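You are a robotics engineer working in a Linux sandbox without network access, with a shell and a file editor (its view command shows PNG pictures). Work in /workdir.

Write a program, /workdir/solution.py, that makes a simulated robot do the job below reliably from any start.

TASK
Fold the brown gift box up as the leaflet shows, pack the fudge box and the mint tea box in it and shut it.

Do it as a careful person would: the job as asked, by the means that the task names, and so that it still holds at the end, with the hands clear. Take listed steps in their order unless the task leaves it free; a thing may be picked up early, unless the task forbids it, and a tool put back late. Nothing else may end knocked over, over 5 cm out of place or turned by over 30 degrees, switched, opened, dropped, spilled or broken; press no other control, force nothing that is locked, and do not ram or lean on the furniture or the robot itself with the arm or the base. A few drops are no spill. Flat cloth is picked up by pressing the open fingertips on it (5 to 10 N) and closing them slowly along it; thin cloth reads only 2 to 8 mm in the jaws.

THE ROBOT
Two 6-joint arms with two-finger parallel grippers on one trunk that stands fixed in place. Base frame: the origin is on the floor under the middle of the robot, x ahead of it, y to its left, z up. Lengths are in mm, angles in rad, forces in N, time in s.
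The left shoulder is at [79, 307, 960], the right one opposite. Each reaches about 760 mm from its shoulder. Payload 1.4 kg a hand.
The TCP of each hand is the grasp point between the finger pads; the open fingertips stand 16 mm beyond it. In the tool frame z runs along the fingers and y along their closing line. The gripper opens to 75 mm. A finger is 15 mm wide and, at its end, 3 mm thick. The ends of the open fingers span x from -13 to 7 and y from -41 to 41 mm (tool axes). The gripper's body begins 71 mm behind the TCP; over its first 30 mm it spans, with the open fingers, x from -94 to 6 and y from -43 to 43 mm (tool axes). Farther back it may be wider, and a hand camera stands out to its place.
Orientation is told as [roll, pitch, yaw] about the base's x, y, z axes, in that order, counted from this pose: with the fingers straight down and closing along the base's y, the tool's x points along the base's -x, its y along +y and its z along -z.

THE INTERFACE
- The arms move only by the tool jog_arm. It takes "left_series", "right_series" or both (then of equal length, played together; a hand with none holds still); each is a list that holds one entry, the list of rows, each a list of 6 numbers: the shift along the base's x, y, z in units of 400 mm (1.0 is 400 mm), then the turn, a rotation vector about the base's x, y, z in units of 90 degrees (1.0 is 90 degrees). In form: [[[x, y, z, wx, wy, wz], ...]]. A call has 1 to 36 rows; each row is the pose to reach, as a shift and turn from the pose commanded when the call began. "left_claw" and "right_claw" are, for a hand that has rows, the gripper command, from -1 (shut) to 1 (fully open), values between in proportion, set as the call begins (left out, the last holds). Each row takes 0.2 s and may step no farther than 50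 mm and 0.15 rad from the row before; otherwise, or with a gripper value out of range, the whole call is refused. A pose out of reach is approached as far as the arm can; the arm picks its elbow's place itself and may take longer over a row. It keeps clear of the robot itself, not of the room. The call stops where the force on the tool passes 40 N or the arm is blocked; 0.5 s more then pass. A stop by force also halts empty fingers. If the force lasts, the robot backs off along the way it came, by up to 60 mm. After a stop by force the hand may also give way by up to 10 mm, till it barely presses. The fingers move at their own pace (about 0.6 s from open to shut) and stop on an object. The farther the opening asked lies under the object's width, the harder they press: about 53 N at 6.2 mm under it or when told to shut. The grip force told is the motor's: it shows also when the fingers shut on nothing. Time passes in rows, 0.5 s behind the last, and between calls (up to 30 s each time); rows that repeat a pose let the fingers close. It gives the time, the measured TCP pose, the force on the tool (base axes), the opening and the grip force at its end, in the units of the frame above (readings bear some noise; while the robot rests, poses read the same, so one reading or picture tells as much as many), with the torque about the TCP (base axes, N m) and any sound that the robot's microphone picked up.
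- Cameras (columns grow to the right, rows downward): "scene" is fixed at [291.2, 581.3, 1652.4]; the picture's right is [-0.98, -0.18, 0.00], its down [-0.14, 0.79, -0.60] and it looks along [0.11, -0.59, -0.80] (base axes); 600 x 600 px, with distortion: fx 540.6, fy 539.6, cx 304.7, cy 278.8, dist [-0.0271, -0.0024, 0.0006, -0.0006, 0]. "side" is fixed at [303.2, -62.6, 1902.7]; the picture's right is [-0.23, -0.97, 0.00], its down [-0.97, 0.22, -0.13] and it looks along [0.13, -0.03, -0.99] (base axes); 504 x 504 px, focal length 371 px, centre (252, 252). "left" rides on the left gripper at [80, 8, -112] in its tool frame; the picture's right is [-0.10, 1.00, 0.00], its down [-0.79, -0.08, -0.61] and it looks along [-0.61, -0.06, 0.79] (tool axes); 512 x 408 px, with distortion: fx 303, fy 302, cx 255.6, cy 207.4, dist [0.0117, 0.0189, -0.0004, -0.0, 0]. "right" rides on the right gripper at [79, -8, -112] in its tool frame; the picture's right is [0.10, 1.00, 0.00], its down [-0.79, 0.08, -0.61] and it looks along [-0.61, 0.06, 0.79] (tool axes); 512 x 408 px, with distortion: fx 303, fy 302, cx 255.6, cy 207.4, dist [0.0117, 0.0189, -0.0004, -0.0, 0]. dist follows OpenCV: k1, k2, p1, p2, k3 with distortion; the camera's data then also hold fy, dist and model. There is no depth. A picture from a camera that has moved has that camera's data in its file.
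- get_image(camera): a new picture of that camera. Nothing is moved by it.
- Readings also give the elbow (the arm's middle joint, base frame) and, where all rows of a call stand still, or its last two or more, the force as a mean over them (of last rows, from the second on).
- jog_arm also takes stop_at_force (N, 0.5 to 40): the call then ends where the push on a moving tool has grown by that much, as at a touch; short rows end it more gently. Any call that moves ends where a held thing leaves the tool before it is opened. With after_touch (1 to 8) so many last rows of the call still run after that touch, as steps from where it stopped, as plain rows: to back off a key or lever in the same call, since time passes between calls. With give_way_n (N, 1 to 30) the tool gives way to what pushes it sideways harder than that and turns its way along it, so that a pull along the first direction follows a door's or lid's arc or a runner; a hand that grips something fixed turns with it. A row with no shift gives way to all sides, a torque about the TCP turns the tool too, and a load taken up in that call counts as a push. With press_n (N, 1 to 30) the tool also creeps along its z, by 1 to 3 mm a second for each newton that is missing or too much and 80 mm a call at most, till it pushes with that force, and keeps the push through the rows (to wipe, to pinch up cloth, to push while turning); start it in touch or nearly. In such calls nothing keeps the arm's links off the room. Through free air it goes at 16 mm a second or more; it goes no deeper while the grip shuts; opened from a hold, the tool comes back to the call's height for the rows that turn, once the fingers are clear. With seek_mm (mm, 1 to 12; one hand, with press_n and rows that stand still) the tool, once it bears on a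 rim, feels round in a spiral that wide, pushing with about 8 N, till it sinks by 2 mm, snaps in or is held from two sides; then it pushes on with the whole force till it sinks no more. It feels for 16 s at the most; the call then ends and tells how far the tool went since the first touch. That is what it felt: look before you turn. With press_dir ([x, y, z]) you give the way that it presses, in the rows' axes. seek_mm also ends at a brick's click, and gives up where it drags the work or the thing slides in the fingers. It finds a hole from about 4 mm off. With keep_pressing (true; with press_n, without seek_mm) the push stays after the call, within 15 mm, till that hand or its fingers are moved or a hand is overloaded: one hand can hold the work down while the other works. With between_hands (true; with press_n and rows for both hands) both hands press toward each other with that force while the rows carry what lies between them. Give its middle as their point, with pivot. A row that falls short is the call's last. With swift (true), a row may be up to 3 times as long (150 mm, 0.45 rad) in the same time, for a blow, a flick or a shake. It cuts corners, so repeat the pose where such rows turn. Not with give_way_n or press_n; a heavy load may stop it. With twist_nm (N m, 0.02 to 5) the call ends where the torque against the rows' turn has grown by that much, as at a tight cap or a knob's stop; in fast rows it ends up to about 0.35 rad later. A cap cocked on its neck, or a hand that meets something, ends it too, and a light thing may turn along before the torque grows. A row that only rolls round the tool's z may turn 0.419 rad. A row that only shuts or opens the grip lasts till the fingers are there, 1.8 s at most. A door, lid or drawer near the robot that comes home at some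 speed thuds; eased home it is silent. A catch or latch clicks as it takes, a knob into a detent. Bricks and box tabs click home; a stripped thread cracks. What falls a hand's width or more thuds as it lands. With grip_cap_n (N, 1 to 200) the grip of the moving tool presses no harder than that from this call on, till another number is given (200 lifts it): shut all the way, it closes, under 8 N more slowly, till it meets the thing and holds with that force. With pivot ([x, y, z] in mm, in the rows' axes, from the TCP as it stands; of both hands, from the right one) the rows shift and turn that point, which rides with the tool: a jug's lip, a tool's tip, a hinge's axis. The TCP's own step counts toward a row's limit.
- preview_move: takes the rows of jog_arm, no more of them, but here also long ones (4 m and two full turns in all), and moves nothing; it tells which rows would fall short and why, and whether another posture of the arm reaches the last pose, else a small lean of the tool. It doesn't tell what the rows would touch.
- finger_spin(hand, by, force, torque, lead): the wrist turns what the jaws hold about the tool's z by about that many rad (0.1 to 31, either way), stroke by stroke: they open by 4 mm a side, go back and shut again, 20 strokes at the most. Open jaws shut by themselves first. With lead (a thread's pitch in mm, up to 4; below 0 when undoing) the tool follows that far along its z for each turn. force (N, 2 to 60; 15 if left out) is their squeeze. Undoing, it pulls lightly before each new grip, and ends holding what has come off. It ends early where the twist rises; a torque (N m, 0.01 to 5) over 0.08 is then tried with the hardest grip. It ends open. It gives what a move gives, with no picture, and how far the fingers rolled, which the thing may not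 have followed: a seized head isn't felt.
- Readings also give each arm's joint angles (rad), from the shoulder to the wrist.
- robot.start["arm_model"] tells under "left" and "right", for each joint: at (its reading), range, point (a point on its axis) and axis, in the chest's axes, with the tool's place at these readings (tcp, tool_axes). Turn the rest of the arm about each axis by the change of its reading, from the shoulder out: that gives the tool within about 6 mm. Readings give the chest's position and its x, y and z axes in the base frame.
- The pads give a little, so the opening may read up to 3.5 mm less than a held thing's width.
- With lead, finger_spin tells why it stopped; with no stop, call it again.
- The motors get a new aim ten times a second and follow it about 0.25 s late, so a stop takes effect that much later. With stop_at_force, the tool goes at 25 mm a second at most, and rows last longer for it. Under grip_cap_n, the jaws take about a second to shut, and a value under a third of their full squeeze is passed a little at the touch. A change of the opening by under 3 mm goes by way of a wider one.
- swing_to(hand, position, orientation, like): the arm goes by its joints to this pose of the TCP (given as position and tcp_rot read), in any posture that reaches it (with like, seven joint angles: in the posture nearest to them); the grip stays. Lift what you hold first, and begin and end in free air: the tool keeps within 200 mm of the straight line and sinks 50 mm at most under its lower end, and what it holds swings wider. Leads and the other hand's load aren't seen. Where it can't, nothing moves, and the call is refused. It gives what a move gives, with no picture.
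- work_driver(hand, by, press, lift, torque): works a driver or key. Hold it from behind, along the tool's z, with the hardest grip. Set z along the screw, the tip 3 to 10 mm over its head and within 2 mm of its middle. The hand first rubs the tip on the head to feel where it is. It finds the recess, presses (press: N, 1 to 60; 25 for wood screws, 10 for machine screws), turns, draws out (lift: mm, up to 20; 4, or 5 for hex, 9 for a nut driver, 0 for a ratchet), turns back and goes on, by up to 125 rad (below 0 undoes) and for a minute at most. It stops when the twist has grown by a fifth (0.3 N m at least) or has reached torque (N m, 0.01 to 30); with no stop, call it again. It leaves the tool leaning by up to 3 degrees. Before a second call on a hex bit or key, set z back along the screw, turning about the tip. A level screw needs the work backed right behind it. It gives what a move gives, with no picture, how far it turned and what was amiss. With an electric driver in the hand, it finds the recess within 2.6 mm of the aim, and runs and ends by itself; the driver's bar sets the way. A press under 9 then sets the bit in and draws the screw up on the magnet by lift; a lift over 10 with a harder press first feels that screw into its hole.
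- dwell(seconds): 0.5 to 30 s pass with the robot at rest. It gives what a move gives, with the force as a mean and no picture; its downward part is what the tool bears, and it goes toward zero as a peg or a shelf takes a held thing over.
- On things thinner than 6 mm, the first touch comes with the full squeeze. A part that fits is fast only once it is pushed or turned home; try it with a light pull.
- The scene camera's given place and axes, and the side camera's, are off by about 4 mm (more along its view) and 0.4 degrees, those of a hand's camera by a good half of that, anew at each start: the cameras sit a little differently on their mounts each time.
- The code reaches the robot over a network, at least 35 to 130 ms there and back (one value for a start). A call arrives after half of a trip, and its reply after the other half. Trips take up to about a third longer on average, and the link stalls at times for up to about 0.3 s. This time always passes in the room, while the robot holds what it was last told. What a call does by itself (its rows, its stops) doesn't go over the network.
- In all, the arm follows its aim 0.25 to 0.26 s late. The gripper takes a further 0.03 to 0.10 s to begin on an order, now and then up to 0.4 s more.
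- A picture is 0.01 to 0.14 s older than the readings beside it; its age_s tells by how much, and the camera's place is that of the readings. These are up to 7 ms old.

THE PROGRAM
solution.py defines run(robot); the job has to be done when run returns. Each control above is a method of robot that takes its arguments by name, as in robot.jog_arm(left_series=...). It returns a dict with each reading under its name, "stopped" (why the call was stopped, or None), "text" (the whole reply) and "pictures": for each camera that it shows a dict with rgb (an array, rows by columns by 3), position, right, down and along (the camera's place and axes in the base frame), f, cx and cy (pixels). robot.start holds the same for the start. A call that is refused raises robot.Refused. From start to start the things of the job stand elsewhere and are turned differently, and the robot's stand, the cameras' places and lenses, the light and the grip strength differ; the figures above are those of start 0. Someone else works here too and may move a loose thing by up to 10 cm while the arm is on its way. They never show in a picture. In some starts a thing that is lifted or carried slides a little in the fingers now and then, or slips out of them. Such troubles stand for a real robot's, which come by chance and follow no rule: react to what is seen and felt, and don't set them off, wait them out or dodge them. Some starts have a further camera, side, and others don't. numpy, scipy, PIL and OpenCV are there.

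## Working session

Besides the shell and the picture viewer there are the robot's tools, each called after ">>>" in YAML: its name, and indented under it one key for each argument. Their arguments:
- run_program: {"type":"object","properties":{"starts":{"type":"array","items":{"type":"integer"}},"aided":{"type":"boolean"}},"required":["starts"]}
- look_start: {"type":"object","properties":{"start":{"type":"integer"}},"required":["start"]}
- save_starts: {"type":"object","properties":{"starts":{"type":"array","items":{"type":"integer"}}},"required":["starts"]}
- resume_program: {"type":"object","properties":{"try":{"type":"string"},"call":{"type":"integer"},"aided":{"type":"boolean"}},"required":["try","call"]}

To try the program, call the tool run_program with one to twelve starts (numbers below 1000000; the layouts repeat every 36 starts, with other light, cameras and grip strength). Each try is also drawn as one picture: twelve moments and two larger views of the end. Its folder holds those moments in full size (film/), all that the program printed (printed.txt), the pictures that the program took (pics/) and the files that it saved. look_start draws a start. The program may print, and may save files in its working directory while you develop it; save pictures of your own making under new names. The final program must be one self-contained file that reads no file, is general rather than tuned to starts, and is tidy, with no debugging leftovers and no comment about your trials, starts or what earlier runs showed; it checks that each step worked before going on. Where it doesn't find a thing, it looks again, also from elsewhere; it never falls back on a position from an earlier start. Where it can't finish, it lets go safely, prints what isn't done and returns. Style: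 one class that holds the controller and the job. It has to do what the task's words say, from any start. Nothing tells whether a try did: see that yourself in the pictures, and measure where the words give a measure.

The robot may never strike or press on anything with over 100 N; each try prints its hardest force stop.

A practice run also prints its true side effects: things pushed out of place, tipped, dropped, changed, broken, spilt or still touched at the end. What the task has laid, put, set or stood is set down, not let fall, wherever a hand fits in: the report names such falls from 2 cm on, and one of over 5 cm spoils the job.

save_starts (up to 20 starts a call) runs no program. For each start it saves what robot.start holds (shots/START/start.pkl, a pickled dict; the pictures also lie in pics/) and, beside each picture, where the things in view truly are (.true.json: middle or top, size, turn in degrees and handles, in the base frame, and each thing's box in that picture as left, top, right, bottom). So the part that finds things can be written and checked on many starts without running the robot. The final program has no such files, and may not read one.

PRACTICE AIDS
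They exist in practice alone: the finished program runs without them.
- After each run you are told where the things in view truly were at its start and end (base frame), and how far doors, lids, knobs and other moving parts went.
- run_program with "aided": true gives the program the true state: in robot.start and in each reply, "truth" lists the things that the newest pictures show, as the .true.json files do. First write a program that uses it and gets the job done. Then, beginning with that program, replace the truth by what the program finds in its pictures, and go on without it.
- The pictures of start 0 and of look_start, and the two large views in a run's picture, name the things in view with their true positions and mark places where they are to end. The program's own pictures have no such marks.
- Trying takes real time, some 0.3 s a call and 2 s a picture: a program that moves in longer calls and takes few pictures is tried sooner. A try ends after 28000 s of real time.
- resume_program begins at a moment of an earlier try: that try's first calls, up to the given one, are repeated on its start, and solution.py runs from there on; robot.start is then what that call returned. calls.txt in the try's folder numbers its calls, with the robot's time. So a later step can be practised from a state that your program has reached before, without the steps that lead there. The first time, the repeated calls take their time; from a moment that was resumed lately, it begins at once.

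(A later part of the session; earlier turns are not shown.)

View /workdir/runs/055_start14/film.png

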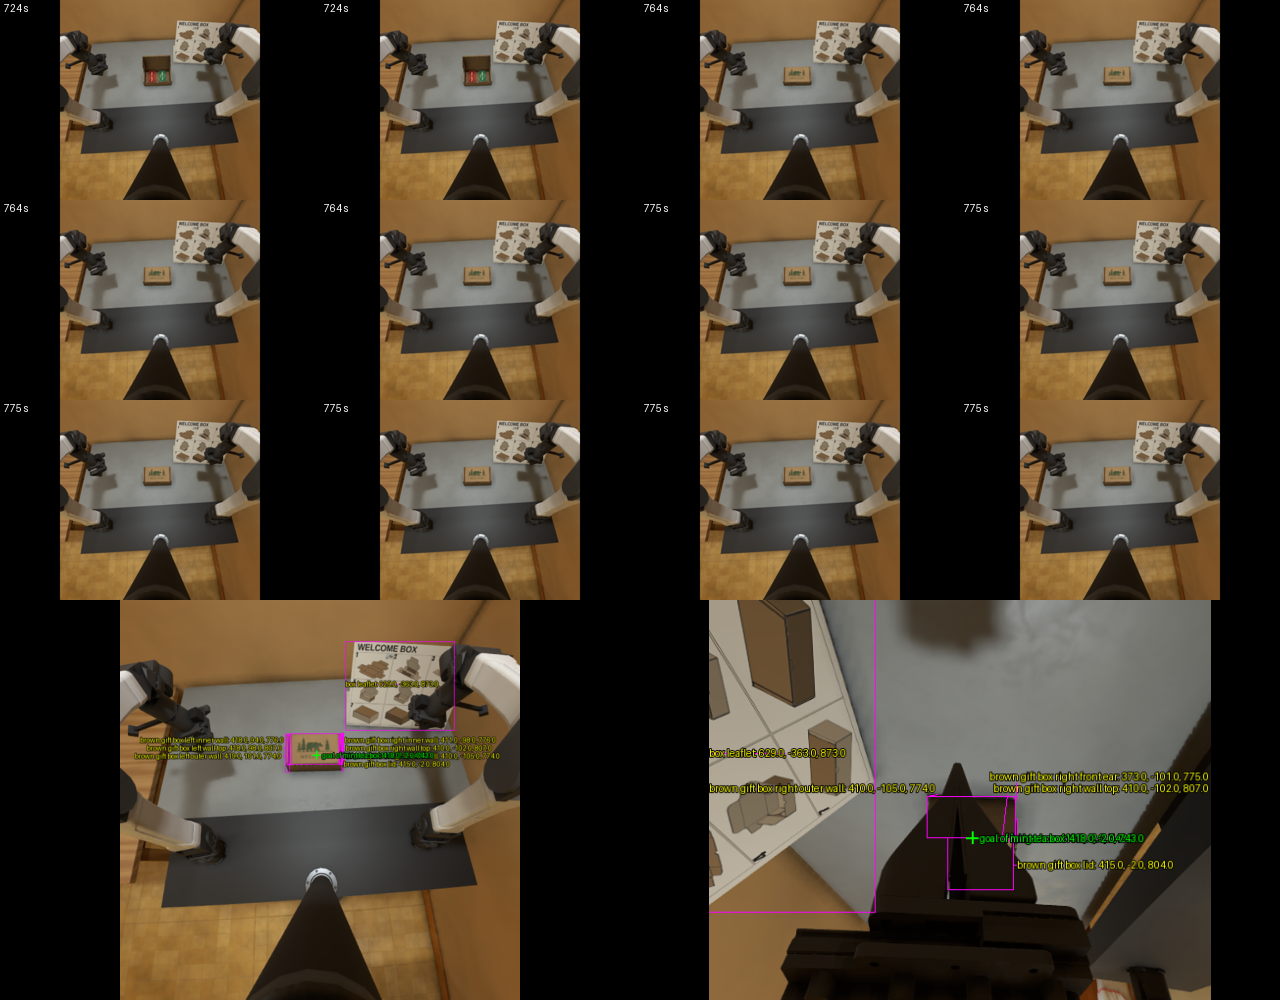

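```bash
cd /workdir && cat src/a_head.py src/b_arm.py
```

```text
"""Folds a flat mailer box, packs two small boxes in it and shuts it.

The box's own frame has its origin on the table under the middle of the box's floor, u toward
the lid, v to the left and z up. Lengths are in mm, forces in N, hinge angles in degrees.
"""
import re
from copy import copy
from types import SimpleNamespace

import cv2
import numpy as np
from scipy.ndimage import map_coordinates
from scipy.spatial.transform import Rotation

HANDS = ('left', 'right')
SIDE = {'left': 1, 'right': -1}
OTHER = {'left': 'right', 'right': 'left'}
TABLE = 740.0
TRUNK = (810.0, 855.0)  # the heights between which the plate under the shoulders lies
FINGERTIP = 16.0
OPEN = 75.0
DOWN = np.array([0.0, 0.0, -1.0])

# The arms: joints in use, their stiffness (N mm / rad), the lag that their friction causes, and
# the play and the share of flex that lie between the motors and the links.
JOINTS = [0, 1, 3, 4, 5, 6]
STIFFNESS = np.array([80e3, 80e3, 80e3, 10e3, 10e3, 10e3])
FRICTION = np.radians([0.4, 1.25, 0.9, 0.8, 0.6, 0.7])
PLAY = np.radians([0.13, 0.02, 0.02, 0.12, 0.12, 0.25])
FLEX = 0.07
# Spread of what the readings hide: joint offsets, sag, tool turn (degrees), tool and base shift.
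HIDDEN = np.array([1, 1, 1, 2, 2, 2, 0.1, 1.5, 1.5, 2.5, 2.5, 0.5, 0.6, 0.6, 0.6, 2.5, 2.5, 2.5, 10, 10, 5])
# A finger's outline in the tool frame, from the fingertip: x, thickness, z.
FINGER = np.array([(7, 3, 0), (-8, 3, 0), (-42, 12, -40), (-66, 17, -57), (-94, 22, -66), (-94, 22, -87),
                   (7, 22, -87)], float)
LID_HINGE = np.array([66.3, 0.0, 66.5])
THROAT = np.array([7.0, 0.0, -78.0])  # the bar that spans the fingers' roots
APEX = (5.0, 2.1)  # the corner of a fingertip that its camera sees: x, and y beyond the pad

# Places of the left hand over the table (x, y, height, then out, ahead, yaw as in tool) for the first looks.
SURVEY = [(380, 280, 240, 0, 4, -90), (300, 300, 260, 25, 25, -30), (420, 160, 260, 10, 18, -70)]
PARK = (380, 345, 190, 12, 8, -80)
CALIBRATION = [(300, 200, 230, 20, 10, 0), (300, 130, 130, 0, 25, 0), (340, 150, 130, 35, 0, 0),
               (330, 170, 150, 45, 20, 20), (390, 250, 120, 55, 10, 0), (370, 130, 150, 10, 10, 50),
               (430, 170, 140, 10, 10, -45), (380, 210, 110, 25, 0, -90), (400, 150, 170, 0, 0, -110),
               (320, 200, 190, 10, 0, -60)]

CELL = 5.0
MAP_X, MAP_Y = np.meshgrid(np.arange(0, 1050, CELL), np.arange(-700, 700, CELL), indexing='ij')


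def vec(*values):
    return np.array(values, float)


def unit(v):
    return np.asarray(v, float) / np.linalg.norm(v)


def expm(w):
    return Rotation.from_rotvec(w).as_matrix()


def logm(matrix):
    return Rotation.from_matrix(matrix).as_rotvec()


def turn(axis, degrees):
    return expm(np.eye(3)['xyz'.index(axis)] * np.radians(degrees))


def cos(degrees):
    return np.cos(np.radians(degrees))


def sin(degrees):
    return np.sin(np.radians(degrees))


def tool(out=0, ahead=0, yaw=0):
    """A left hand's axes: fingers down, turned by yaw, then leaning back and out to its side."""
    return turn('x', -out) @ turn('y', -ahead) @ turn('z', yaw) @ np.diag([-1.0, 1.0, -1.0])


def blank_panels():
    """The blank's panels, parents first: name -> parent, point on the hinge, its axis, outline."""
    def both(half):
        return half + [(u, -v) for u, v in reversed(half)]

    panels = {
        'floor': (None, (0, 0), (1, 0), both([(-64, 103.3), (64, 103.3)])),
        'front wall': ('floor', (-64, 0), (0, 1),
                       both([(-64, 100), (-128.7, 100), (-128.7, 11), (-121, 8), (-117.7, 1)])),
        'back wall': ('floor', (64, 0), (0, -1), both([(64, 100), (129, 100)])),
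        'lid': ('back wall', (129, 0), (0, -1), both([(129, 92), (253.3, 92)])),
        'tuck flap': ('lid', (253.3, 0), (0, -1), both([(253.3, 88), (293, 88), (303, 85.3), (310.3, 78), (313, 68)])),
    }
    ear = [(126, 100), (124, 135), (111, 160), (70, 160), (67, 157), (67, 100)]
    for hand, s in SIDE.items():
        for name, parent, hinge, outline in (
                ('front ear', 'front wall', 99.9, [(-u, v) for u, v in ear]),
                ('back ear', 'back wall', 99.9, ear),
                ('outer wall', 'floor', 103.3, [(-65, 103.3), (-65, 168.3), (65, 168.3), (65, 103.3)]),
                ('wall top', hand + ' outer wall', 168.3, [(-62, 168.3), (-62, 175), (62, 175), (62, 168.3)]),
                ('inner wall', hand + ' wall top', 175,
                 [(-62, 175), (-58, 238), (-46, 238), (-44, 241), (-24, 241), (-22, 238), (22, 238), (24, 241),
                  (44, 241), (46, 238), (58, 238), (62, 175)]),
                ('lid wing', 'lid', 92.1,
                 [(130, 92), (133, 103), (141, 118), (155, 131), (184, 148), (227, 148), (247, 92)])):
            panels[f'{hand} {name}'] = (parent, (0, s * hinge), (s, 0), [(u, s * v) for u, v in outline])
    return panels


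PANELS = blank_panels()
LEAFLET = (420, 193, 275)
ITEMS = {'fudge box': (110, 52, 20), 'mint tea box': (100, 55, 20)}
CORNERS = np.array([(x, y, z) for x in (-0.5, 0.5) for y in (-0.5, 0.5) for z in (0, 1)])


class GiftBoxPacker:
    """Drives the two arms, reads the cameras and does the job step by step."""

    def __init__(self, robot):
        self.robot = robot
        self.reading = robot.start
        self.fixed = {name: np.zeros(6) for name in robot.start['pictures'] if name not in HANDS}
        self.tones = {}
        self.arms = {}
        for hand in HANDS:
            model, chest = robot.start['arm_model'][hand], np.array(robot.start['chest position'])
            axis = np.array(model['axis'])[JOINTS]
            axes = Rotation.from_matrix(np.array(model['tool_axes']).T).as_matrix()
            self.arms[hand] = SimpleNamespace(
                zero=np.array(model['at'])[JOINTS], limits=np.array(model['range'])[JOINTS],
                point=np.array(model['point'])[JOINTS] + chest, axis=axis / np.linalg.norm(axis, axis=1)[:, None],
                tip=np.array(model['tcp']) + chest + FINGERTIP * axes[:, 2], axes=axes,
                errors=np.zeros(len(HIDDEN)), doubt=np.diag(HIDDEN ** 2.0), camera_shift=np.zeros(3),
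                lag=np.zeros(6), rise=0.0, bears=np.zeros(3))
            self.forget_command(hand)
        self.unsure = False
        self.clicks = 0
        self.box = np.zeros(3)
        self.angles = dict.fromkeys(PANELS, 0.0)
        self.table = None
        self.leaflet = None
        self.items = {}

    # ------------------------------------------------------------------ the arms

    def motors(self, hand):
        return np.array(self.reading[hand + '_joint angles'])[JOINTS]

    def joints(self, hand):
        return self.motors(hand) - self.arms[hand].lag

    def gap(self, hand):
        return self.reading[hand + '_finger_gap']

    def forget_command(self, hand):
        """At the start and after a stop the robot is commanded to where it stands."""
        arm = self.arms[hand]
        axes = Rotation.from_euler('xyz', self.reading[hand + '_tcp_rot']).as_matrix() @ tool()
        arm.sent = np.array(self.reading[hand + '_position']), axes
        arm.aim, arm.heading, arm.side, arm.push = self.joints(hand), np.zeros(6), np.zeros(6), np.zeros(3)

    def chain(self, hand, q):
        """The fingertip, the tool's axes and the joints' axes and points, as the readings have them."""
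        arm = self.arms[hand]
        rotation, shift, axis, point = np.eye(3), np.zeros(3), [], []
        for own_axis, own_point, step in zip(arm.axis, arm.point, expm(arm.axis * (q - arm.zero)[:, None])):
            axis.append(rotation @ own_axis)
            point.append(rotation @ own_point + shift)
            shift = shift + rotation @ (own_point - step @ own_point)
            rotation = rotation @ step
        return rotation @ arm.tip + shift, rotation @ arm.axes, np.array(axis), np.array(point)

    def error_model(self, hand, q):
        """Also the Jacobian, and how each hidden error shifts and turns the fingertip."""
        tip, axes, axis, point = self.chain(hand, q)
        jacobian = np.r_[np.cross(axis, tip - point).T, axis.T]
        load = np.cross(axis, tip + axes @ vec(-44, 0, -126) - point)[:, 2] / 300
        none, degree = np.zeros((3, 3)), np.radians(1)
        effect = np.c_[degree * jacobian, degree * jacobian * load, np.r_[none, degree * axes], np.r_[axes, none],
                       np.r_[np.eye(3), none]]
        return tip, axes, jacobian, effect

    def true_pose(self, hand, q=None):
        tip, axes, jacobian, effect = self.error_model(hand, self.joints(hand) if q is None else q)
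        error = effect @ self.arms[hand].errors
        return tip + error[:3], expm(error[3:]) @ axes, jacobian

    def solve(self, hand, tip, axes, q):
        """Joint angles near q that bring the true fingertip to this pose, or None."""
        scale = vec(300, 300, 300, 1, 1, 1)
        for _ in range(60):
            now, now_axes, jacobian = self.true_pose(hand, q)
            miss = np.r_[tip - now, logm(axes @ now_axes.T)] / scale
            if np.abs(miss).max() < 4e-4:
                limits = self.arms[hand].limits
                return q if min((q - limits[:, 0]).min(), (limits[:, 1] - q).min()) > 0.025 else None
            jacobian = jacobian / scale[:, None]
            step = jacobian.T @ np.linalg.solve(jacobian @ jacobian.T + 1e-4 * np.eye(6), miss)
            q = q + step * min(1, 0.4 / np.abs(step).max())
        return None

    def posture(self, hand, tip, axes):
        """Joint angles for a pose, with the elbow up, whatever the arm's present ones are."""
        arm = self.arms[hand]
        wrist = tip + axes @ vec(-44, 0, -182) - arm.point[0]
        bearing = np.arctan2(wrist[1], wrist[0]) * np.sign(arm.axis[0, 2])
        for roll in (0, -1.3, 1.3):
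            q = self.solve(hand, tip, axes, vec(bearing, 0.6, 1.6, 0.6, 1.57, roll))
            if q is not None:
                return q
        return None

    def move(self, ways, step=30.0, gaps=None, rest=0, **options):
        """Takes each hand along its way: poses of (fingertip, axes, push that it exerts there).

        A hand that holds the box down meanwhile leans against the other hand's sideways push.
        """
        ways = {hand: way if isinstance(way, list) else [way] for hand, way in ways.items()}
        last = {hand: self.true_pose(hand, self.arms[hand].aim)[:2] + (self.arms[hand].push,) for hand in ways}
        paths = {hand: [] for hand in ways}
        for i in range(max(map(len, ways.values()))):
            goal = {hand: way[min(i, len(way) - 1)] for hand, way in ways.items()}
            change = {hand: (goal[hand][0] - tip, logm(goal[hand][1] @ axes.T), goal[hand][2] - push)
                      for hand, (tip, axes, push) in last.items()}
            count = max(int(np.linalg.norm(part) / size + 0.95) for parts in change.values()
                        for part, size in zip(parts, (step, min(0.12, step / 100), 4))) or 1
            for hand, (tip, axes, push) in last.items():
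                shift, spin, more = change[hand]
                for share in np.arange(1, count + 1) / count:
                    q = self.solve(hand, tip + share * shift, expm(share * spin) @ axes,
                                   paths[hand][-1][0] if paths[hand] else self.arms[hand].aim)
                    if q is None:
                        raise RuntimeError(f'the {hand} arm cannot reach {(tip + share * shift).round()}')
                    paths[hand].append((q, push + share * more))
            last = goal
        for hand in list(paths):
            holder = self.arms[OTHER[hand]]
            if OTHER[hand] not in paths and holder.push[2] < -10:
                paths[OTHER[hand]] = [(holder.aim, np.r_[-0.7 * push[:2], holder.push[2]]) for _, push in paths[hand]]
        self.play({hand: path + path[-1:] * rest for hand, path in paths.items()}, gaps, **options)

    def swing(self, goals, gaps=None):
        """Takes each hand to its pose through free air, by its joints."""
        ends = {hand: self.posture(hand, *goal[:2]) for hand, goal in goals.items()}
        for hand, q in ends.items():
            if q is None:
                raise RuntimeError(f'the {hand} arm cannot reach {goals[hand][0].round()}')
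        count = int(max(np.abs(q - self.arms[hand].aim).max() for hand, q in ends.items()) / 0.1) + 2
        shares = (1 - np.cos(np.linspace(0, np.pi, count + 1)[1:])) / 2
        self.play({hand: [(self.arms[hand].aim + share * (q - self.arms[hand].aim), np.zeros(3)) for share in shares]
                   for hand, q in ends.items()}, gaps)

    def grip(self, gaps, rows=3, **options):
        self.play({hand: [(self.arms[hand].aim, self.arms[hand].push)] * rows for hand in gaps}, gaps, **options)

    def wait(self, seconds):
        self.reading = self.robot.dwell(seconds=seconds)

    def renew_command(self):
        """After a stop the commanded poses are unsure: commands both hands, in free air, to where they are."""
        for hand in HANDS if self.unsure else ():
            self.forget_command(hand)
            self.reading = self.robot.swing_to(
                hand=hand, position=list(self.reading[hand + '_position']),
                orientation=list(self.reading[hand + '_tcp_rot']), like=list(self.reading[hand + '_joint angles']))
        self.unsure = False

    def play(self, paths, gaps=None, firm=True, tries=4, **options):
        """Plays joint paths, aiming beyond them by what the joints' friction and the push take away.

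        A jolt, or card that slips between the fingers, ends a call; the rest of the paths is then played anew.
        """
        count = len(next(iter(paths.values())))
        poses = {hand: [self.arms[hand].sent] * (count + 1) for hand in HANDS}
        for hand, path in paths.items():
            arm, anchor = self.arms[hand], self.joints(hand)
            for i, (q, push) in enumerate(path):
                moves = np.abs(q - anchor) > np.radians(0.12)
                arm.heading = np.where(moves, np.sign(q - anchor), arm.heading / 2)
                anchor, arm.side = np.where(moves, q, anchor), np.where(moves, arm.heading, arm.side)
                _, axes, jacobian = self.true_pose(hand, q)
                give = np.r_[push, np.cross(axes @ arm.bears, push)] @ jacobian / STIFFNESS
                arm.lag = arm.side * PLAY + FLEX * give
                tip, axes = self.chain(hand, q + arm.lag + arm.heading * FRICTION + give)[:2]
                poses[hand][i + 1] = tip - FINGERTIP * axes[:, 2], axes
                arm.aim, arm.push = q, push
        rows, sources = {hand: [] for hand in HANDS}, []
        for i in range(count):
            change = {hand: (way[i + 1][0] - way[i][0], logm(way[i + 1][1] @ way[i][1].T))
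                      for hand, way in poses.items()}
            parts = 1 + int(max(max(np.linalg.norm(shift) / 48, np.linalg.norm(spin) / 0.145)
                                for shift, spin in change.values()))
            sources += [i] * parts
            for hand, (shift, spin) in change.items():
                rows[hand] += [(poses[hand][i][0] + share * shift, expm(share * spin) @ poses[hand][i][1])
                               for share in np.arange(1, parts + 1) / parts]
        for hand, gap in (gaps or {}).items():
            options[hand + '_claw'] = float(np.clip(2 * gap / OPEN - 1, -1, 1))
        for first in range(0, len(sources), 36):
            series = {}
            for hand, arm in self.arms.items():
                batch = rows[hand][first:first + 36]
                series[hand + '_series'] = [[np.r_[(place - arm.sent[0]) / 400,
                                                   logm(axes @ arm.sent[1].T) / (np.pi / 2)].tolist()
                                             for place, axes in batch]]
                arm.sent = batch[-1]
            self.reading = self.robot.jog_arm(**series, **options)
            self.clicks += self.reading['text'].count('click')
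            reason = self.reading['stopped'] or ('out of reach' if 'out of reach' in self.reading['text'] else None)
            if not reason:
                continue
            whole = {hand: paths.get(hand, [(arm.aim, arm.push)] * count) for hand, arm in self.arms.items()}
            for hand in HANDS:
                self.forget_command(hand)
            self.unsure = True
            if not firm:
                return
            row = re.search(r'row (\d+).*(left the tool|force on the tool|blocked)', reason)
            done = sources[min(first + int(row[1]), len(sources) - 1)] if row else 0
            astray = max(np.linalg.norm(self.true_pose(hand)[0] - self.true_pose(hand, path[done][0])[0])
                         for hand, path in whole.items())
            if not row or astray > 35 or tries == 1:
                raise RuntimeError(f'the arms stopped: {reason}')
            ease = 0.75 if row[2] == 'blocked' else 1.0
            return self.play({hand: [(q, ease * push) for q, push in path[done:]] for hand, path in whole.items()},
                             tries=tries - 1, **options)

    def at(self, hand, tip, axes, push=(0, 0, 0), box=None):
        """A pose that is told in the box's frame for the left hand; the right hand's is its mirror image."""
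        x, y, yaw = self.box if box is None else box
        mirror = np.diag([1.0, SIDE[hand], 1.0])
        frame = turn('z', yaw) @ mirror
        return vec(x, y, TABLE + self.arms[hand].rise) + frame @ tip, frame @ axes @ mirror, frame @ push

    def place_of(self, hand):
        """Where the fingertip is in the box's frame, told as for the left hand."""
        origin, _, _ = self.at(hand, (0, 0, 0), np.eye(3))
        return turn('z', -self.box[2]) @ (self.true_pose(hand)[0] - origin) * vec(1, SIDE[hand], 1)
```

```bash
cd /workdir && cat src/c_eye.py src/d_prep.py
```

```text
    # ------------------------------------------------------------------ the cameras

    def look(self, name):
        """A new picture with its camera's true place, and what its colours say about each pixel."""
        picture = self.robot.get_image(camera=name)['pictures'][name]
        axes = Rotation.from_matrix(np.c_[picture['right'], picture['down'], picture['along']]).as_matrix()
        view = SimpleNamespace(
            name=name, position=np.array(picture['position']), axes=axes, centre=vec(picture['cx'], picture['cy']),
            focal=vec(picture['f'], picture.get('fy', picture['f'])), lens=picture.get('dist', np.zeros(5)))
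        if name in HANDS:
            view.joints = self.joints(name)
            tip, axes = self.chain(name, self.motors(name))[:2]
            view.tip, view.tool, _ = self.true_pose(name)
            view.position = view.tip + view.tool @ (axes.T @ (view.position - tip) + self.arms[name].camera_shift)
            view.axes = view.tool @ axes.T @ view.axes
        else:
            view.tip = view.position
            view = self.shifted(view, self.fixed[name])
        red, green, blue = np.log(cv2.GaussianBlur(picture['rgb'].astype(np.float32), (0, 0), 0.7) + 4).transpose(2, 0, 1)
        warm, light, tint = red - blue, (red + green + blue) / 3, green - red
        view.clear = self.clear_of_arms(view, light.shape)
        if name not in self.tones:
            seen = view.clear & self.draw(view, [self.rectangle(300, 750, -450, 450)], light.shape)
            seen &= light > np.percentile(light[seen], 35) if seen.any() else False
            grey = seen & (warm < np.percentile(warm[seen], 15) + 0.15) if seen.any() else view.clear
            self.tones[name] = [np.median(layer[grey]) for layer in (warm, light, tint)]
        warm, view.light, view.tint = (layer - tone for layer, tone in zip((warm, light, tint), self.tones[name]))
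        colour = np.clip(view.light + 2.4, 0, 1)
        view.items = dict(zip(ITEMS, ((-2 * view.tint - np.clip(warm, 0, 1.1)) * colour > 0.16, view.tint * colour > 0.11)))
        view.warm = warm + 0.55 * np.clip(view.light, -0.9, 0)
        lit = view.clear & (view.light > -1.15)
        view.card = np.clip((view.warm - 0.22) / 0.14, -1, 1) * lit
        return view

    @staticmethod
    def shifted(view, change):
        """The view after its hand, or a fixed camera, has shifted and turned a little."""
        view, spin = copy(view), expm(change[3:])
        view.position = view.tip + change[:3] + spin @ (view.position - view.tip)
        view.axes = spin @ view.axes
        return view

    @staticmethod
    def project(view, points):
        """Pixels of points, and their depths."""
        seen = (points - view.position) @ view.axes
        depth = seen[..., 2]
        flat = seen[..., :2] / np.maximum(depth, 5)[..., None]
        square = np.minimum((flat ** 2).sum(-1, keepdims=True), 1.5)
        flat = flat * (1 + square * (view.lens[0] + square * view.lens[1]))
        return flat * view.focal + view.centre, depth

    @staticmethod
    def rectangle(x0, x1, y0, y1):
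        return np.array([(x0, y0, TABLE), (x1, y0, TABLE), (x1, y1, TABLE), (x0, y1, TABLE)], float)

    def draw(self, view, polygons, shape=None):
        """The pixels that these polygons cover."""
        mask = np.zeros(view.card.shape if shape is None else shape, np.uint8)
        for polygon in polygons:
            if np.linalg.norm(polygon[2] - polygon[0]) > 400:
                polygon = np.linspace(polygon, np.roll(polygon, -1, 0), 20, False, axis=1).reshape(-1, 3)
            pixels, depth = self.project(view, polygon)
            if (depth > 10).sum() > 2:
                cv2.fillPoly(mask, [np.round(pixels[depth > 10] * 8).astype(np.int32)], 1, shift=3)
        return mask > 0

    def cover(self, view, solid, mask=None):
        """Marks the pixels that a convex solid covers."""
        mask = np.zeros(view.card.shape, np.uint8) if mask is None else mask
        pixels, depth = self.project(view, solid)
        if (depth > 10).sum() > 2:
            cv2.fillConvexPoly(mask, cv2.convexHull(np.round(pixels[depth > 10] * 8).astype(np.int32)), 1, shift=3)
        return mask > 0

    def clear_of_arms(self, view, shape):
        """The pixels that the robot's trunk, arms and fingers leave free."""
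        mask = np.zeros(shape, np.uint8)
        self.cover(view, np.array([(x, y, z) for x in (-120, 25, 152) for y in range(-450, 451, 60) for z in TRUNK]), mask)
        for hand in HANDS:
            tip, axes, _ = self.true_pose(hand)
            _, _, axis, point = self.chain(hand, self.joints(hand))
            solids = [np.r_[FINGER * (1, 0, 1), FINGER][[0, 1, 2, k, 6, 7, 8, 9, k + 7, 13]] * (1, s, 1)
                      + (0, s * self.gap(hand) / 2, 0) for s in (1, -1) for k in (2, 3, 4, 5)]
            solids.append(np.array([(x, y, z) for x in (-94, 6) for y in (-46, 46) for z in (-85, -115)]))
            for solid in solids:
                self.cover(view, tip + solid @ axes.T, mask)
            if hand == view.name:
                continue
            wrist, camera = tip + axes @ vec(-44, 0, -125), tip + axes @ vec(80, 0, -128)
            elbow = point[2] + 55 * unit(np.cross(point[3] - point[2], axis[2]) * np.sign(axis[2] @ np.cross(
                point[2] - point[1], point[3] - point[2])))
            for start, end, radius in ((point[0], point[1], 60), (point[1], point[2], 48), (point[2], elbow, 52),
                                       (elbow, point[3], 42), (point[3], wrist, 42), (wrist, camera, 12),
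                                       (camera, camera, 26), (point[4], point[4] + 40 * SIDE[hand] * axis[4], 42)):
                for pixel, depth in zip(*self.project(view, np.linspace(start, end, 10))):
                    if depth > radius:
                        cv2.circle(mask, tuple(map(int, pixel)), int(view.focal[0] * radius / depth), 1, -1)
        return cv2.dilate(mask, np.ones((11, 11) if view.name in HANDS else (5, 5))) == 0

    def from_above(self, view, layer, height=0.0):
        """A picture's layer as a map of the plane at this height over the table."""
        pixels, depth = self.project(view, np.dstack([MAP_X, MAP_Y, np.full_like(MAP_X, TABLE + height)]))
        pixels = np.where(depth[..., None] > 20, pixels, -9).astype(np.float32)
        return cv2.remap(layer.astype(np.float32), pixels[..., 0], pixels[..., 1], cv2.INTER_LINEAR)

    @staticmethod
    def search(evidence, outlines, margin, yaws):
        """The x, y and yaw at which a shape, with a margin of something else round it, fits a map best."""
        half = int(max(np.abs(outline).max() for outline in outlines) * 1.1 / CELL) + margin + 2
        best = -np.inf, None
        for yaw in yaws:
            inside = np.zeros((2 * half + 1,) * 2, np.uint8)
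            for outline in outlines:
                cells = (outline[:, :2] @ turn('z', yaw)[:2, :2].T)[:, ::-1] / CELL + half
                cv2.fillPoly(inside, [np.round(cells * 8).astype(np.int32)], 1, shift=3)
            around = cv2.dilate(inside, np.ones((2 * margin + 1,) * 2)) - inside
            kernel = (inside / inside.sum() - around / max(around.sum(), 1)).astype(np.float32) / 2
            score = cv2.filter2D(evidence.astype(np.float32), -1, kernel, borderType=cv2.BORDER_CONSTANT)
            cell = np.unravel_index(score.argmax(), score.shape)
            if score[cell] > best[0]:
                best = score[cell], vec(MAP_X[cell], MAP_Y[cell], yaw)
        return best

    @staticmethod
    def climb(score, x, steps, rounds=4):
        """Pattern search for the best score, with steps that halve."""
        best = score(x)
        for steps in (np.diag(steps) / 2 ** k for k in range(rounds)):
            for _ in range(12):
                before = best
                for step in np.r_[steps, -steps]:
                    value = score(x + step)
                    if value > best:
                        best, x = value, x + step
                if best == before:
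                    break
        return x

    def find_edges(self, view, polygons, reach):
        """Points along the polygons' outline, and how far off the edge of card lies from each."""
        corners = np.vstack(polygons)
        offsets = np.cumsum([0] + [len(polygon) for polygon in polygons])
        following = np.concatenate([np.roll(np.arange(a, b), -1) for a, b in zip(offsets, offsets[1:])])
        counts = (np.linalg.norm(corners[following] - corners, axis=1) // 6).astype(int)
        first = np.repeat(np.arange(len(corners)), counts)
        share = np.concatenate([(np.arange(n) + 0.5) / n for n in counts if n])[:, None]
        blend = np.zeros((len(first), len(corners)))
        np.put_along_axis(blend, np.c_[first, following[first]], np.c_[1 - share, share], 1)
        pixels, depth = self.project(view, blend @ corners)
        along = self.project(view, blend @ corners + 0.01 * (corners[following] - corners)[first])[0] - pixels
        normal = along[:, ::-1] * (1, -1) / (np.linalg.norm(along, axis=1, keepdims=True) + 1e-9)

        def sample(layer, distances, outside=0.0):
            spots = pixels[:, None] + normal[:, None] * np.asarray(distances)[:, None]
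            return map_coordinates(layer.astype(np.float32), [spots[..., 1], spots[..., 0]], order=1, cval=outside)

        covered = self.draw(view, polygons)
        normal *= np.sign(sample(covered, [-2.5]) - sample(covered, [2.5]))
        keep = (depth > 40) & (sample(covered, [2.5, 5]).max(1) < 0.1) & (sample(view.clear, [-4, 0, 4]).min(1) > 0.9)
        blend, pixels, normal = blend[keep], pixels[keep], normal[keep]
        distances = np.arange(-reach - 3, reach + 3.1, 0.5)
        card, warm, light, clear = (sample(layer, distances) for layer in (view.card, view.warm, view.light, view.clear))
        inner, outer = slice(4, -8), slice(8, -4)
        score = (np.minimum(warm[:, inner], 0.5) - np.maximum(warm[:, outer], 0)) * 3
        score += np.clip(light[:, inner] - light[:, outer], 0, 0.6) * 1.5
        score *= (card[:, :-12] > 0.2) & (card[:, 12:] < 0.1) & (clear[:, :-12] > 0.9) & (clear[:, 12:] > 0.9)
        distances = distances[6:-6]
        peak = score.max(1, keepdims=True, initial=0)
        weight = np.clip(score - 0.6 * peak, 0, None) * (np.abs(distances - distances[score.argmax(1)][:, None]) < 2)
        offset = (weight * distances).sum(1) / (weight.sum(1) + 1e-9)
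        return blend, normal, (pixels * normal).sum(1) + offset, peak[:, 0] > 0.35

    def match(self, scene, x, spread, reaches, slack=None):
        """Fits x so that each outline in scene(x), a list of (view, polygons), lies on the edges seen.

        Gives x, what the pictures tell about it (inverse covariance) and the share of the outline found.
        """
        count = len(x)
        slack = [1e-3] * len(scene(x)) if slack is None else slack
        prior = np.diag(np.r_[spread, np.repeat(slack, 2)] ** -2.0)
        start, change = x, np.zeros(len(prior))
        for reach in reaches:
            edges = [self.find_edges(view, polygons, reach) for view, polygons in scene(x)]
            found = np.concatenate([edge[3] for edge in edges])

            def misses(x):
                return np.concatenate([(self.project(view, blend @ np.vstack(polygons))[0] * normal).sum(1) - target
                                       for (view, polygons), (blend, normal, target, _) in zip(scene(x), edges)])

            miss = misses(x)
            slope = np.zeros((len(miss), len(prior)))
            slope[:, :count] = np.array([(misses(x + step) - miss) / step.sum() for step in np.diag(spread) / 100]).T
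            rows = np.cumsum([0] + [len(edge[3]) for edge in edges])
            for i, edge in enumerate(edges):
                slope[rows[i]:rows[i + 1], count + 2 * i:count + 2 * i + 2] = edge[1]
            miss = miss - slope[:, :count] @ change[:count]
            for i in range(6):
                weight = 0.3 * found / (1 + ((miss + slope @ change) / max(reach / (2 + i), 0.7)) ** 2)
                told = slope.T @ (slope * weight[:, None])
                change = -np.linalg.solve(told + prior, slope.T @ (weight * miss))
            x = start + change[:count]
        hits = found & (np.abs(miss + slope @ change) < 1.5)
        return x, told[:count, :count], hits.sum() / (len(hits) + 15)

    # ------------------------------------------------------------------ the things on the table

    def panels(self, box=None, angles=None, level=1.5):
        """The outlines of the box's panels in the base frame; level is the depth within the card."""
        x, y, yaw = self.box if box is None else box
        angles = {**self.angles, **(angles or {})}
        frames, outlines = {None: (turn('z', yaw), vec(x, y, TABLE + 1.5))}, []
        for name, (parent, point, axis, outline) in PANELS.items():
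            rotation, shift = frames[parent]
            fold, point = expm(vec(*axis, 0) * np.radians(angles[name])), vec(*point, 0)
            frames[name] = rotation, shift = rotation @ fold, shift + rotation @ (point - fold @ point)
            outlines.append(np.c_[outline, np.full(len(outline), level - 1.5)] @ rotation.T + shift)
        return outlines

    def find_blank(self, views):
        """Finds the flat blank and gives how sure that is."""
        weights = [0.4 if view.name in HANDS else 1.0 for view in views]
        maps = [weight * self.from_above(view, view.card * (view.warm < 0.66)) for weight, view in zip(weights, views)]
        evidence = sum(maps) / np.maximum(sum(np.abs(layer) for layer in maps), 0.4)
        flat = [np.array(panel[3], float) for panel in PANELS.values()]
        score, box = self.search(evidence, flat, 4, np.arange(-180, 180, 5))
        self.box, _, _ = self.match(lambda box: [(view, self.panels(box, level=3)) for view in views], box,
                                    vec(20, 20, 5), (8, 5, 3, 3), [30 if view.name in HANDS else 3 for view in views])
        return score

    def align_fixed(self, views):
        """Sets each fixed camera so that it sees the flat blank where it is taken to be."""
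        flat = self.panels(level=3)
        for view in views:
            change, _, support = self.match(lambda x: [(self.shifted(view, x), flat)], np.zeros(6),
                                            vec(5, 5, 5, 0.008, 0.008, 0.008), (8, 5, 3, 3))
            if support > 0.3:
                self.fixed[view.name] = self.fixed[view.name] + change

    def learn_errors(self, view, sightings):
        """Learns from a hand's picture of the flat blank how its readings are off. Gives whether it fitted."""
        arm, flat = self.arms[view.name], self.panels(level=3)
        _, _, jacobian, effect = self.error_model(view.name, view.joints)
        play = jacobian @ jacobian.T * np.radians(0.2) ** 2 + np.diag(vec(0.5, 0.5, 0.5, 0.002, 0.002, 0.002) ** 2)
        doubt = effect @ arm.doubt @ effect.T + play
        spread, change = np.sqrt(np.diag(doubt)), np.zeros(6)
        if spread[3:].max() > 0.015:
            def overlap(x):
                inside = self.draw(self.shifted(view, x), flat)
                return 2 * view.card[inside].sum() - view.card[cv2.dilate(np.uint8(inside), np.ones((21, 21))) > 0].sum()

            change = self.climb(overlap, change, spread, 3)
        change, told, support = self.match(lambda x: [(self.shifted(view, x), flat)], change, 2 * spread, (14, 8, 5, 3, 3))
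        if support < 0.6:
            return False
        sightings.append((effect, effect @ arm.errors + change, np.linalg.solve(np.eye(6) + told @ play, told)))
        trust = np.ones(len(sightings))
        for _ in range(8):
            arm.doubt = np.linalg.inv(np.diag(HIDDEN ** -2.0) + sum(
                share * effect.T @ weight @ effect for share, (effect, _, weight) in zip(trust, sightings)))
            arm.errors = arm.doubt @ sum(
                share * effect.T @ weight @ seen for share, (effect, seen, weight) in zip(trust, sightings))
            trust = [1 / (1 + (seen - effect @ arm.errors) @ weight @ (seen - effect @ arm.errors) / 15)
                     for effect, seen, weight in sightings]
        return trust[-1] > 0.3

    def learn_fingertips(self, hand, views):
        """Finds where the camera sits against the open fingertips, from their corners in its pictures."""
        view, arm = views[-1], self.arms[hand]
        light = np.percentile([other.light for other in views], 70, axis=0).astype(np.float32)
        corners = np.array([(APEX[0], s * (self.gap(hand) / 2 + APEX[1]), 0) for s in (1, -1)]) @ view.tool.T + view.tip
        seen = []
        for x, y in self.project(view, corners)[0].astype(int):
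            window = cv2.resize(np.exp(light[y - 22:y + 22, x - 22:x + 22]), None, fx=4, fy=4, interpolation=cv2.INTER_CUBIC)
            dark = window < (np.median(window[:30]) + np.percentile(window[-30:], 10)) / 2
            labels = cv2.connectedComponents(np.uint8(dark))[1]
            rows, columns = np.nonzero(labels == np.bincount(labels[-1], labels[-1] > 0).argmax())
            top = rows < rows.min() + 8
            seen.append(vec(columns[top].mean(), rows[top].mean()) / 4 + (x - 22.375, y - 22.375))

        def miss(shift):
            return (self.project(view, corners - view.tool @ shift)[0] - seen).ravel()

        slope = np.array([miss(step) - miss(np.zeros(3)) for step in np.eye(3)]).T
        shift = -np.linalg.solve(slope.T @ slope + 0.1 * np.eye(3), slope.T @ miss(np.zeros(3)))
        if np.abs(shift).max() < 7 and np.abs(miss(shift)).max() < 2.5:
            arm.camera_shift = arm.camera_shift + shift
            arm.errors[15:18] -= shift

    def map_room(self, views):
        """Finds the table's edges, and the left front corner and the turn of the leaflet that stands on it."""
        seen = [self.from_above(view, view.clear) > 0.99 for view in views]
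        grey = sum(self.from_above(view, (view.card < -0.3) * 2.0 - 1) * mask for view, mask in zip(views, seen))
        grey = np.clip(grey / np.maximum(sum(seen), 1), -0.6, 0.6) - 0.05
        grey[self.footprint(self.panels(), 10)] = 0.5

        def best_run(profile):
            total = np.r_[0, np.cumsum(profile)]
            return np.unravel_index(np.triu(total[None] - total[:, None]).argmax(), (len(total),) * 2)

        front, back = best_run(grey[:, np.abs(MAP_Y[0]) < 350].sum(1))
        right, left = best_run(grey[front:front + int(350 / CELL)].sum(0))
        self.table = MAP_X[front, 0], MAP_X[back - 1, 0], MAP_Y[0, right], MAP_Y[0, left - 1]

        rises, counts = np.zeros_like(MAP_X), np.zeros_like(MAP_X)
        for view in views:
            paper = self.from_above(view, view.light + 0.5 * view.warm)
            usable = self.from_above(view, view.clear & (view.card < 0.7)) > 0.99
            usable = usable[:-3] & usable[3:]
            rises[1:-2] += (np.clip(paper[3:] - paper[:-3], 0, 0.35) - 0.12) * usable
            counts[1:-2] += usable
        rises = np.where(MAP_X > self.table[0] + 250, rises / (counts + 0.5), -0.1)
        rises[self.footprint(self.panels(), 0)] = -0.1
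        strip = np.array([(-4, LEAFLET[0] / 2), (4, LEAFLET[0] / 2), (4, -LEAFLET[0] / 2), (-4, -LEAFLET[0] / 2)])
        _, (x, y, yaw) = self.search(rises, [strip], 0, np.arange(-35, 35, 1.5))
        self.leaflet = vec(x - sin(yaw) * LEAFLET[0] / 2, y + cos(yaw) * LEAFLET[0] / 2, yaw)

    @staticmethod
    def footprint(polygons, margin):
        """The map's cells under these polygons or within the margin of them."""
        mask = np.zeros(MAP_X.shape, np.uint8)
        for polygon in polygons:
            cells = (polygon[:, 1::-1] - (MAP_Y[0, 0], MAP_X[0, 0])) / CELL
            cv2.fillPoly(mask, [np.round(cells * 8).astype(np.int32)], 1, shift=3)
        return cv2.distanceTransform(1 - mask, cv2.DIST_L2, 3) * CELL <= margin

    def leaflet_faces(self):
        """The leaflet's foot and its leaning board."""
        width, depth, height = LEAFLET
        foot = np.array([(0, 0, 0), (depth, 0, 0), (depth, -width, 0), (0, -width, 0)])
        board = np.array([(0, 0, 0), (0.53 * height, 0, height), (0.53 * height, -width, height), (0, -width, 0)])
        return [face @ turn('z', self.leaflet[2]).T + (*self.leaflet[:2], TABLE) for face in (foot, board)]

    def look_at_table(self, names=None):
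        """Pictures in which only what has the bare table behind it counts."""
        views = [self.look(name) for name in names or (*HANDS, *self.fixed)]
        for view in views:
            size = np.ones((13, 13) if view.name in HANDS else (5, 5))
            bare = self.draw(view, [self.rectangle(*self.table)]) & ~self.draw(view, self.leaflet_faces())
            view.clear &= cv2.erode(np.uint8(bare), size) > 0
            view.card = view.card * view.clear * (view.tint > -0.45)
        return views

    def measure(self, *hinges, by=None, views=None):
        """Measures where the box stands, as one hand sees it if that is named, and the angles of these hinges.

        Gives the share of the box's outline that was found.
        """
        views = views or self.look_at_table()

        def outlines(x):
            return self.panels(x[:3], dict(zip(hinges, x[3:])))

        def overlap(x):
            polygons = outlines(x)
            return sum(view.card[self.draw(view, polygons)].sum() / (3 if view.name in HANDS else 1) for view in views)

        x = np.r_[self.box, [self.angles[name] for name in hinges]]
        x = self.climb(overlap, x, np.r_[16, 16, 4, [16] * len(hinges)], 3)
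        x, _, support = self.match(lambda x: [(view, polygons) for polygons in [outlines(x)] for view in views], x,
                                   np.r_[5, 5, 2, [6] * len(hinges)], (5, 3, 3),
                                   [0.5 if view.name == by else 3.0 if view.name in HANDS else 0.7 for view in views])
        self.box = x[:3]
        self.angles.update(zip(hinges, x[3:]))
        return support


    @staticmethod
    def item_corners(name, place, height=0.0):
        return (CORNERS * ITEMS[name]) @ turn('z', place[2]).T + (*place[:2], TABLE + height)

    def spot_item(self, name, views):
        """Where on the table a small box lies in these pictures, or None."""
        maps = [cv2.morphologyEx(self.from_above(view, view.items[name] & view.clear, 15), cv2.MORPH_CLOSE, np.ones((5, 5)))
                for view in views]
        seen = sum(self.from_above(view, view.clear, 15) for view in views)
        evidence = (2 * np.clip(1.5 * sum(maps) / np.maximum(seen, 0.7), 0, 1) - 1) * np.minimum(seen, 1)
        evidence[~self.footprint([self.rectangle(*self.table)], 20)] = -1
        outline = (CORNERS * ITEMS[name])[[0, 2, 6, 4]]
        score, place = self.search(evidence, [outline], 3, np.arange(-90, 90, 6))
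        return place if score > 0.4 else None

    def fit_item(self, name, view, corners, x, steps):
        """Fits x so that the solid corners(x) covers a small box in a picture. Also gives how well it does."""
        pixels = cv2.morphologyEx(np.uint8(view.items[name] & view.clear), cv2.MORPH_OPEN, np.ones((3, 3)))
        labels = cv2.connectedComponents(cv2.dilate(pixels, np.ones((15, 15))))[1] * pixels
        votes = np.bincount(labels[self.cover(view, corners(x))], minlength=2)[1:]
        if votes.max() < 100:
            return x, 0.0
        blob = cv2.findNonZero(np.uint8(np.isin(labels, 1 + np.flatnonzero(votes > 0.1 * votes.max()))))
        shape = cv2.fillConvexPoly(np.zeros_like(pixels), cv2.convexHull(blob), 1) > 0
        known = view.clear & (shape | (view.light < 0.35))
        evidence = (2.0 * shape - 1) * known
        x = self.climb(lambda x: evidence[self.cover(view, corners(x))].sum(), x, steps, 5)
        model = self.cover(view, corners(x))
        return x, (model & shape & known).sum() / ((model | shape) & known).sum()
    # ------------------------------------------------------------------ getting ready

    def hover(self, place, y=0.0):
        """Both hands, open, to this place of the left hand and to its mirror image."""
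        self.swing({hand: self.at(hand, place[:3], tool(*place[3:]), box=(0, y, 0)) for hand in HANDS},
                   dict.fromkeys(HANDS, OPEN))

    def park(self, *hands):
        """Takes hands, by way of a height over the walls, to where they are clear of the box and see it."""
        ways = {}
        for hand in hands or HANDS:
            tip, axes, _ = self.true_pose(hand, self.arms[hand].aim)
            goal = self.at(hand, PARK[:3], tool(*PARK[3:]), box=(0, self.box[1], 0))
            ways[hand] = [(tip, axes, np.zeros(3)), (np.maximum(tip, (0, -np.inf, TABLE + 100)), axes, np.zeros(3)), goal]
        self.move(ways, step=40)

    def calibrate(self):
        """Finds the flat blank and learns from it where the cameras and the fingertips truly are."""
        for place in SURVEY:
            self.hover(place)
            views = [self.look(name) for name in (*HANDS, *self.fixed)]
            if self.find_blank(views) < 0.55:
                continue
            self.align_fixed(views[2:])
            good, sightings = {hand: [] for hand in HANDS}, {hand: [] for hand in HANDS}
            for spot in CALIBRATION:
                self.hover(spot, 0.6 * self.box[1])
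                for view in map(self.look, HANDS):
                    if self.learn_errors(view, sightings[view.name]):
                        good[view.name].append(view)
            for hand in HANDS:
                self.learn_fingertips(hand, good[hand])
            self.hover(place)
            views = [self.look(name) for name in (*HANDS, *self.fixed)]
            self.map_room(views + good['left'][2:] + good['right'][2:])
            return
```

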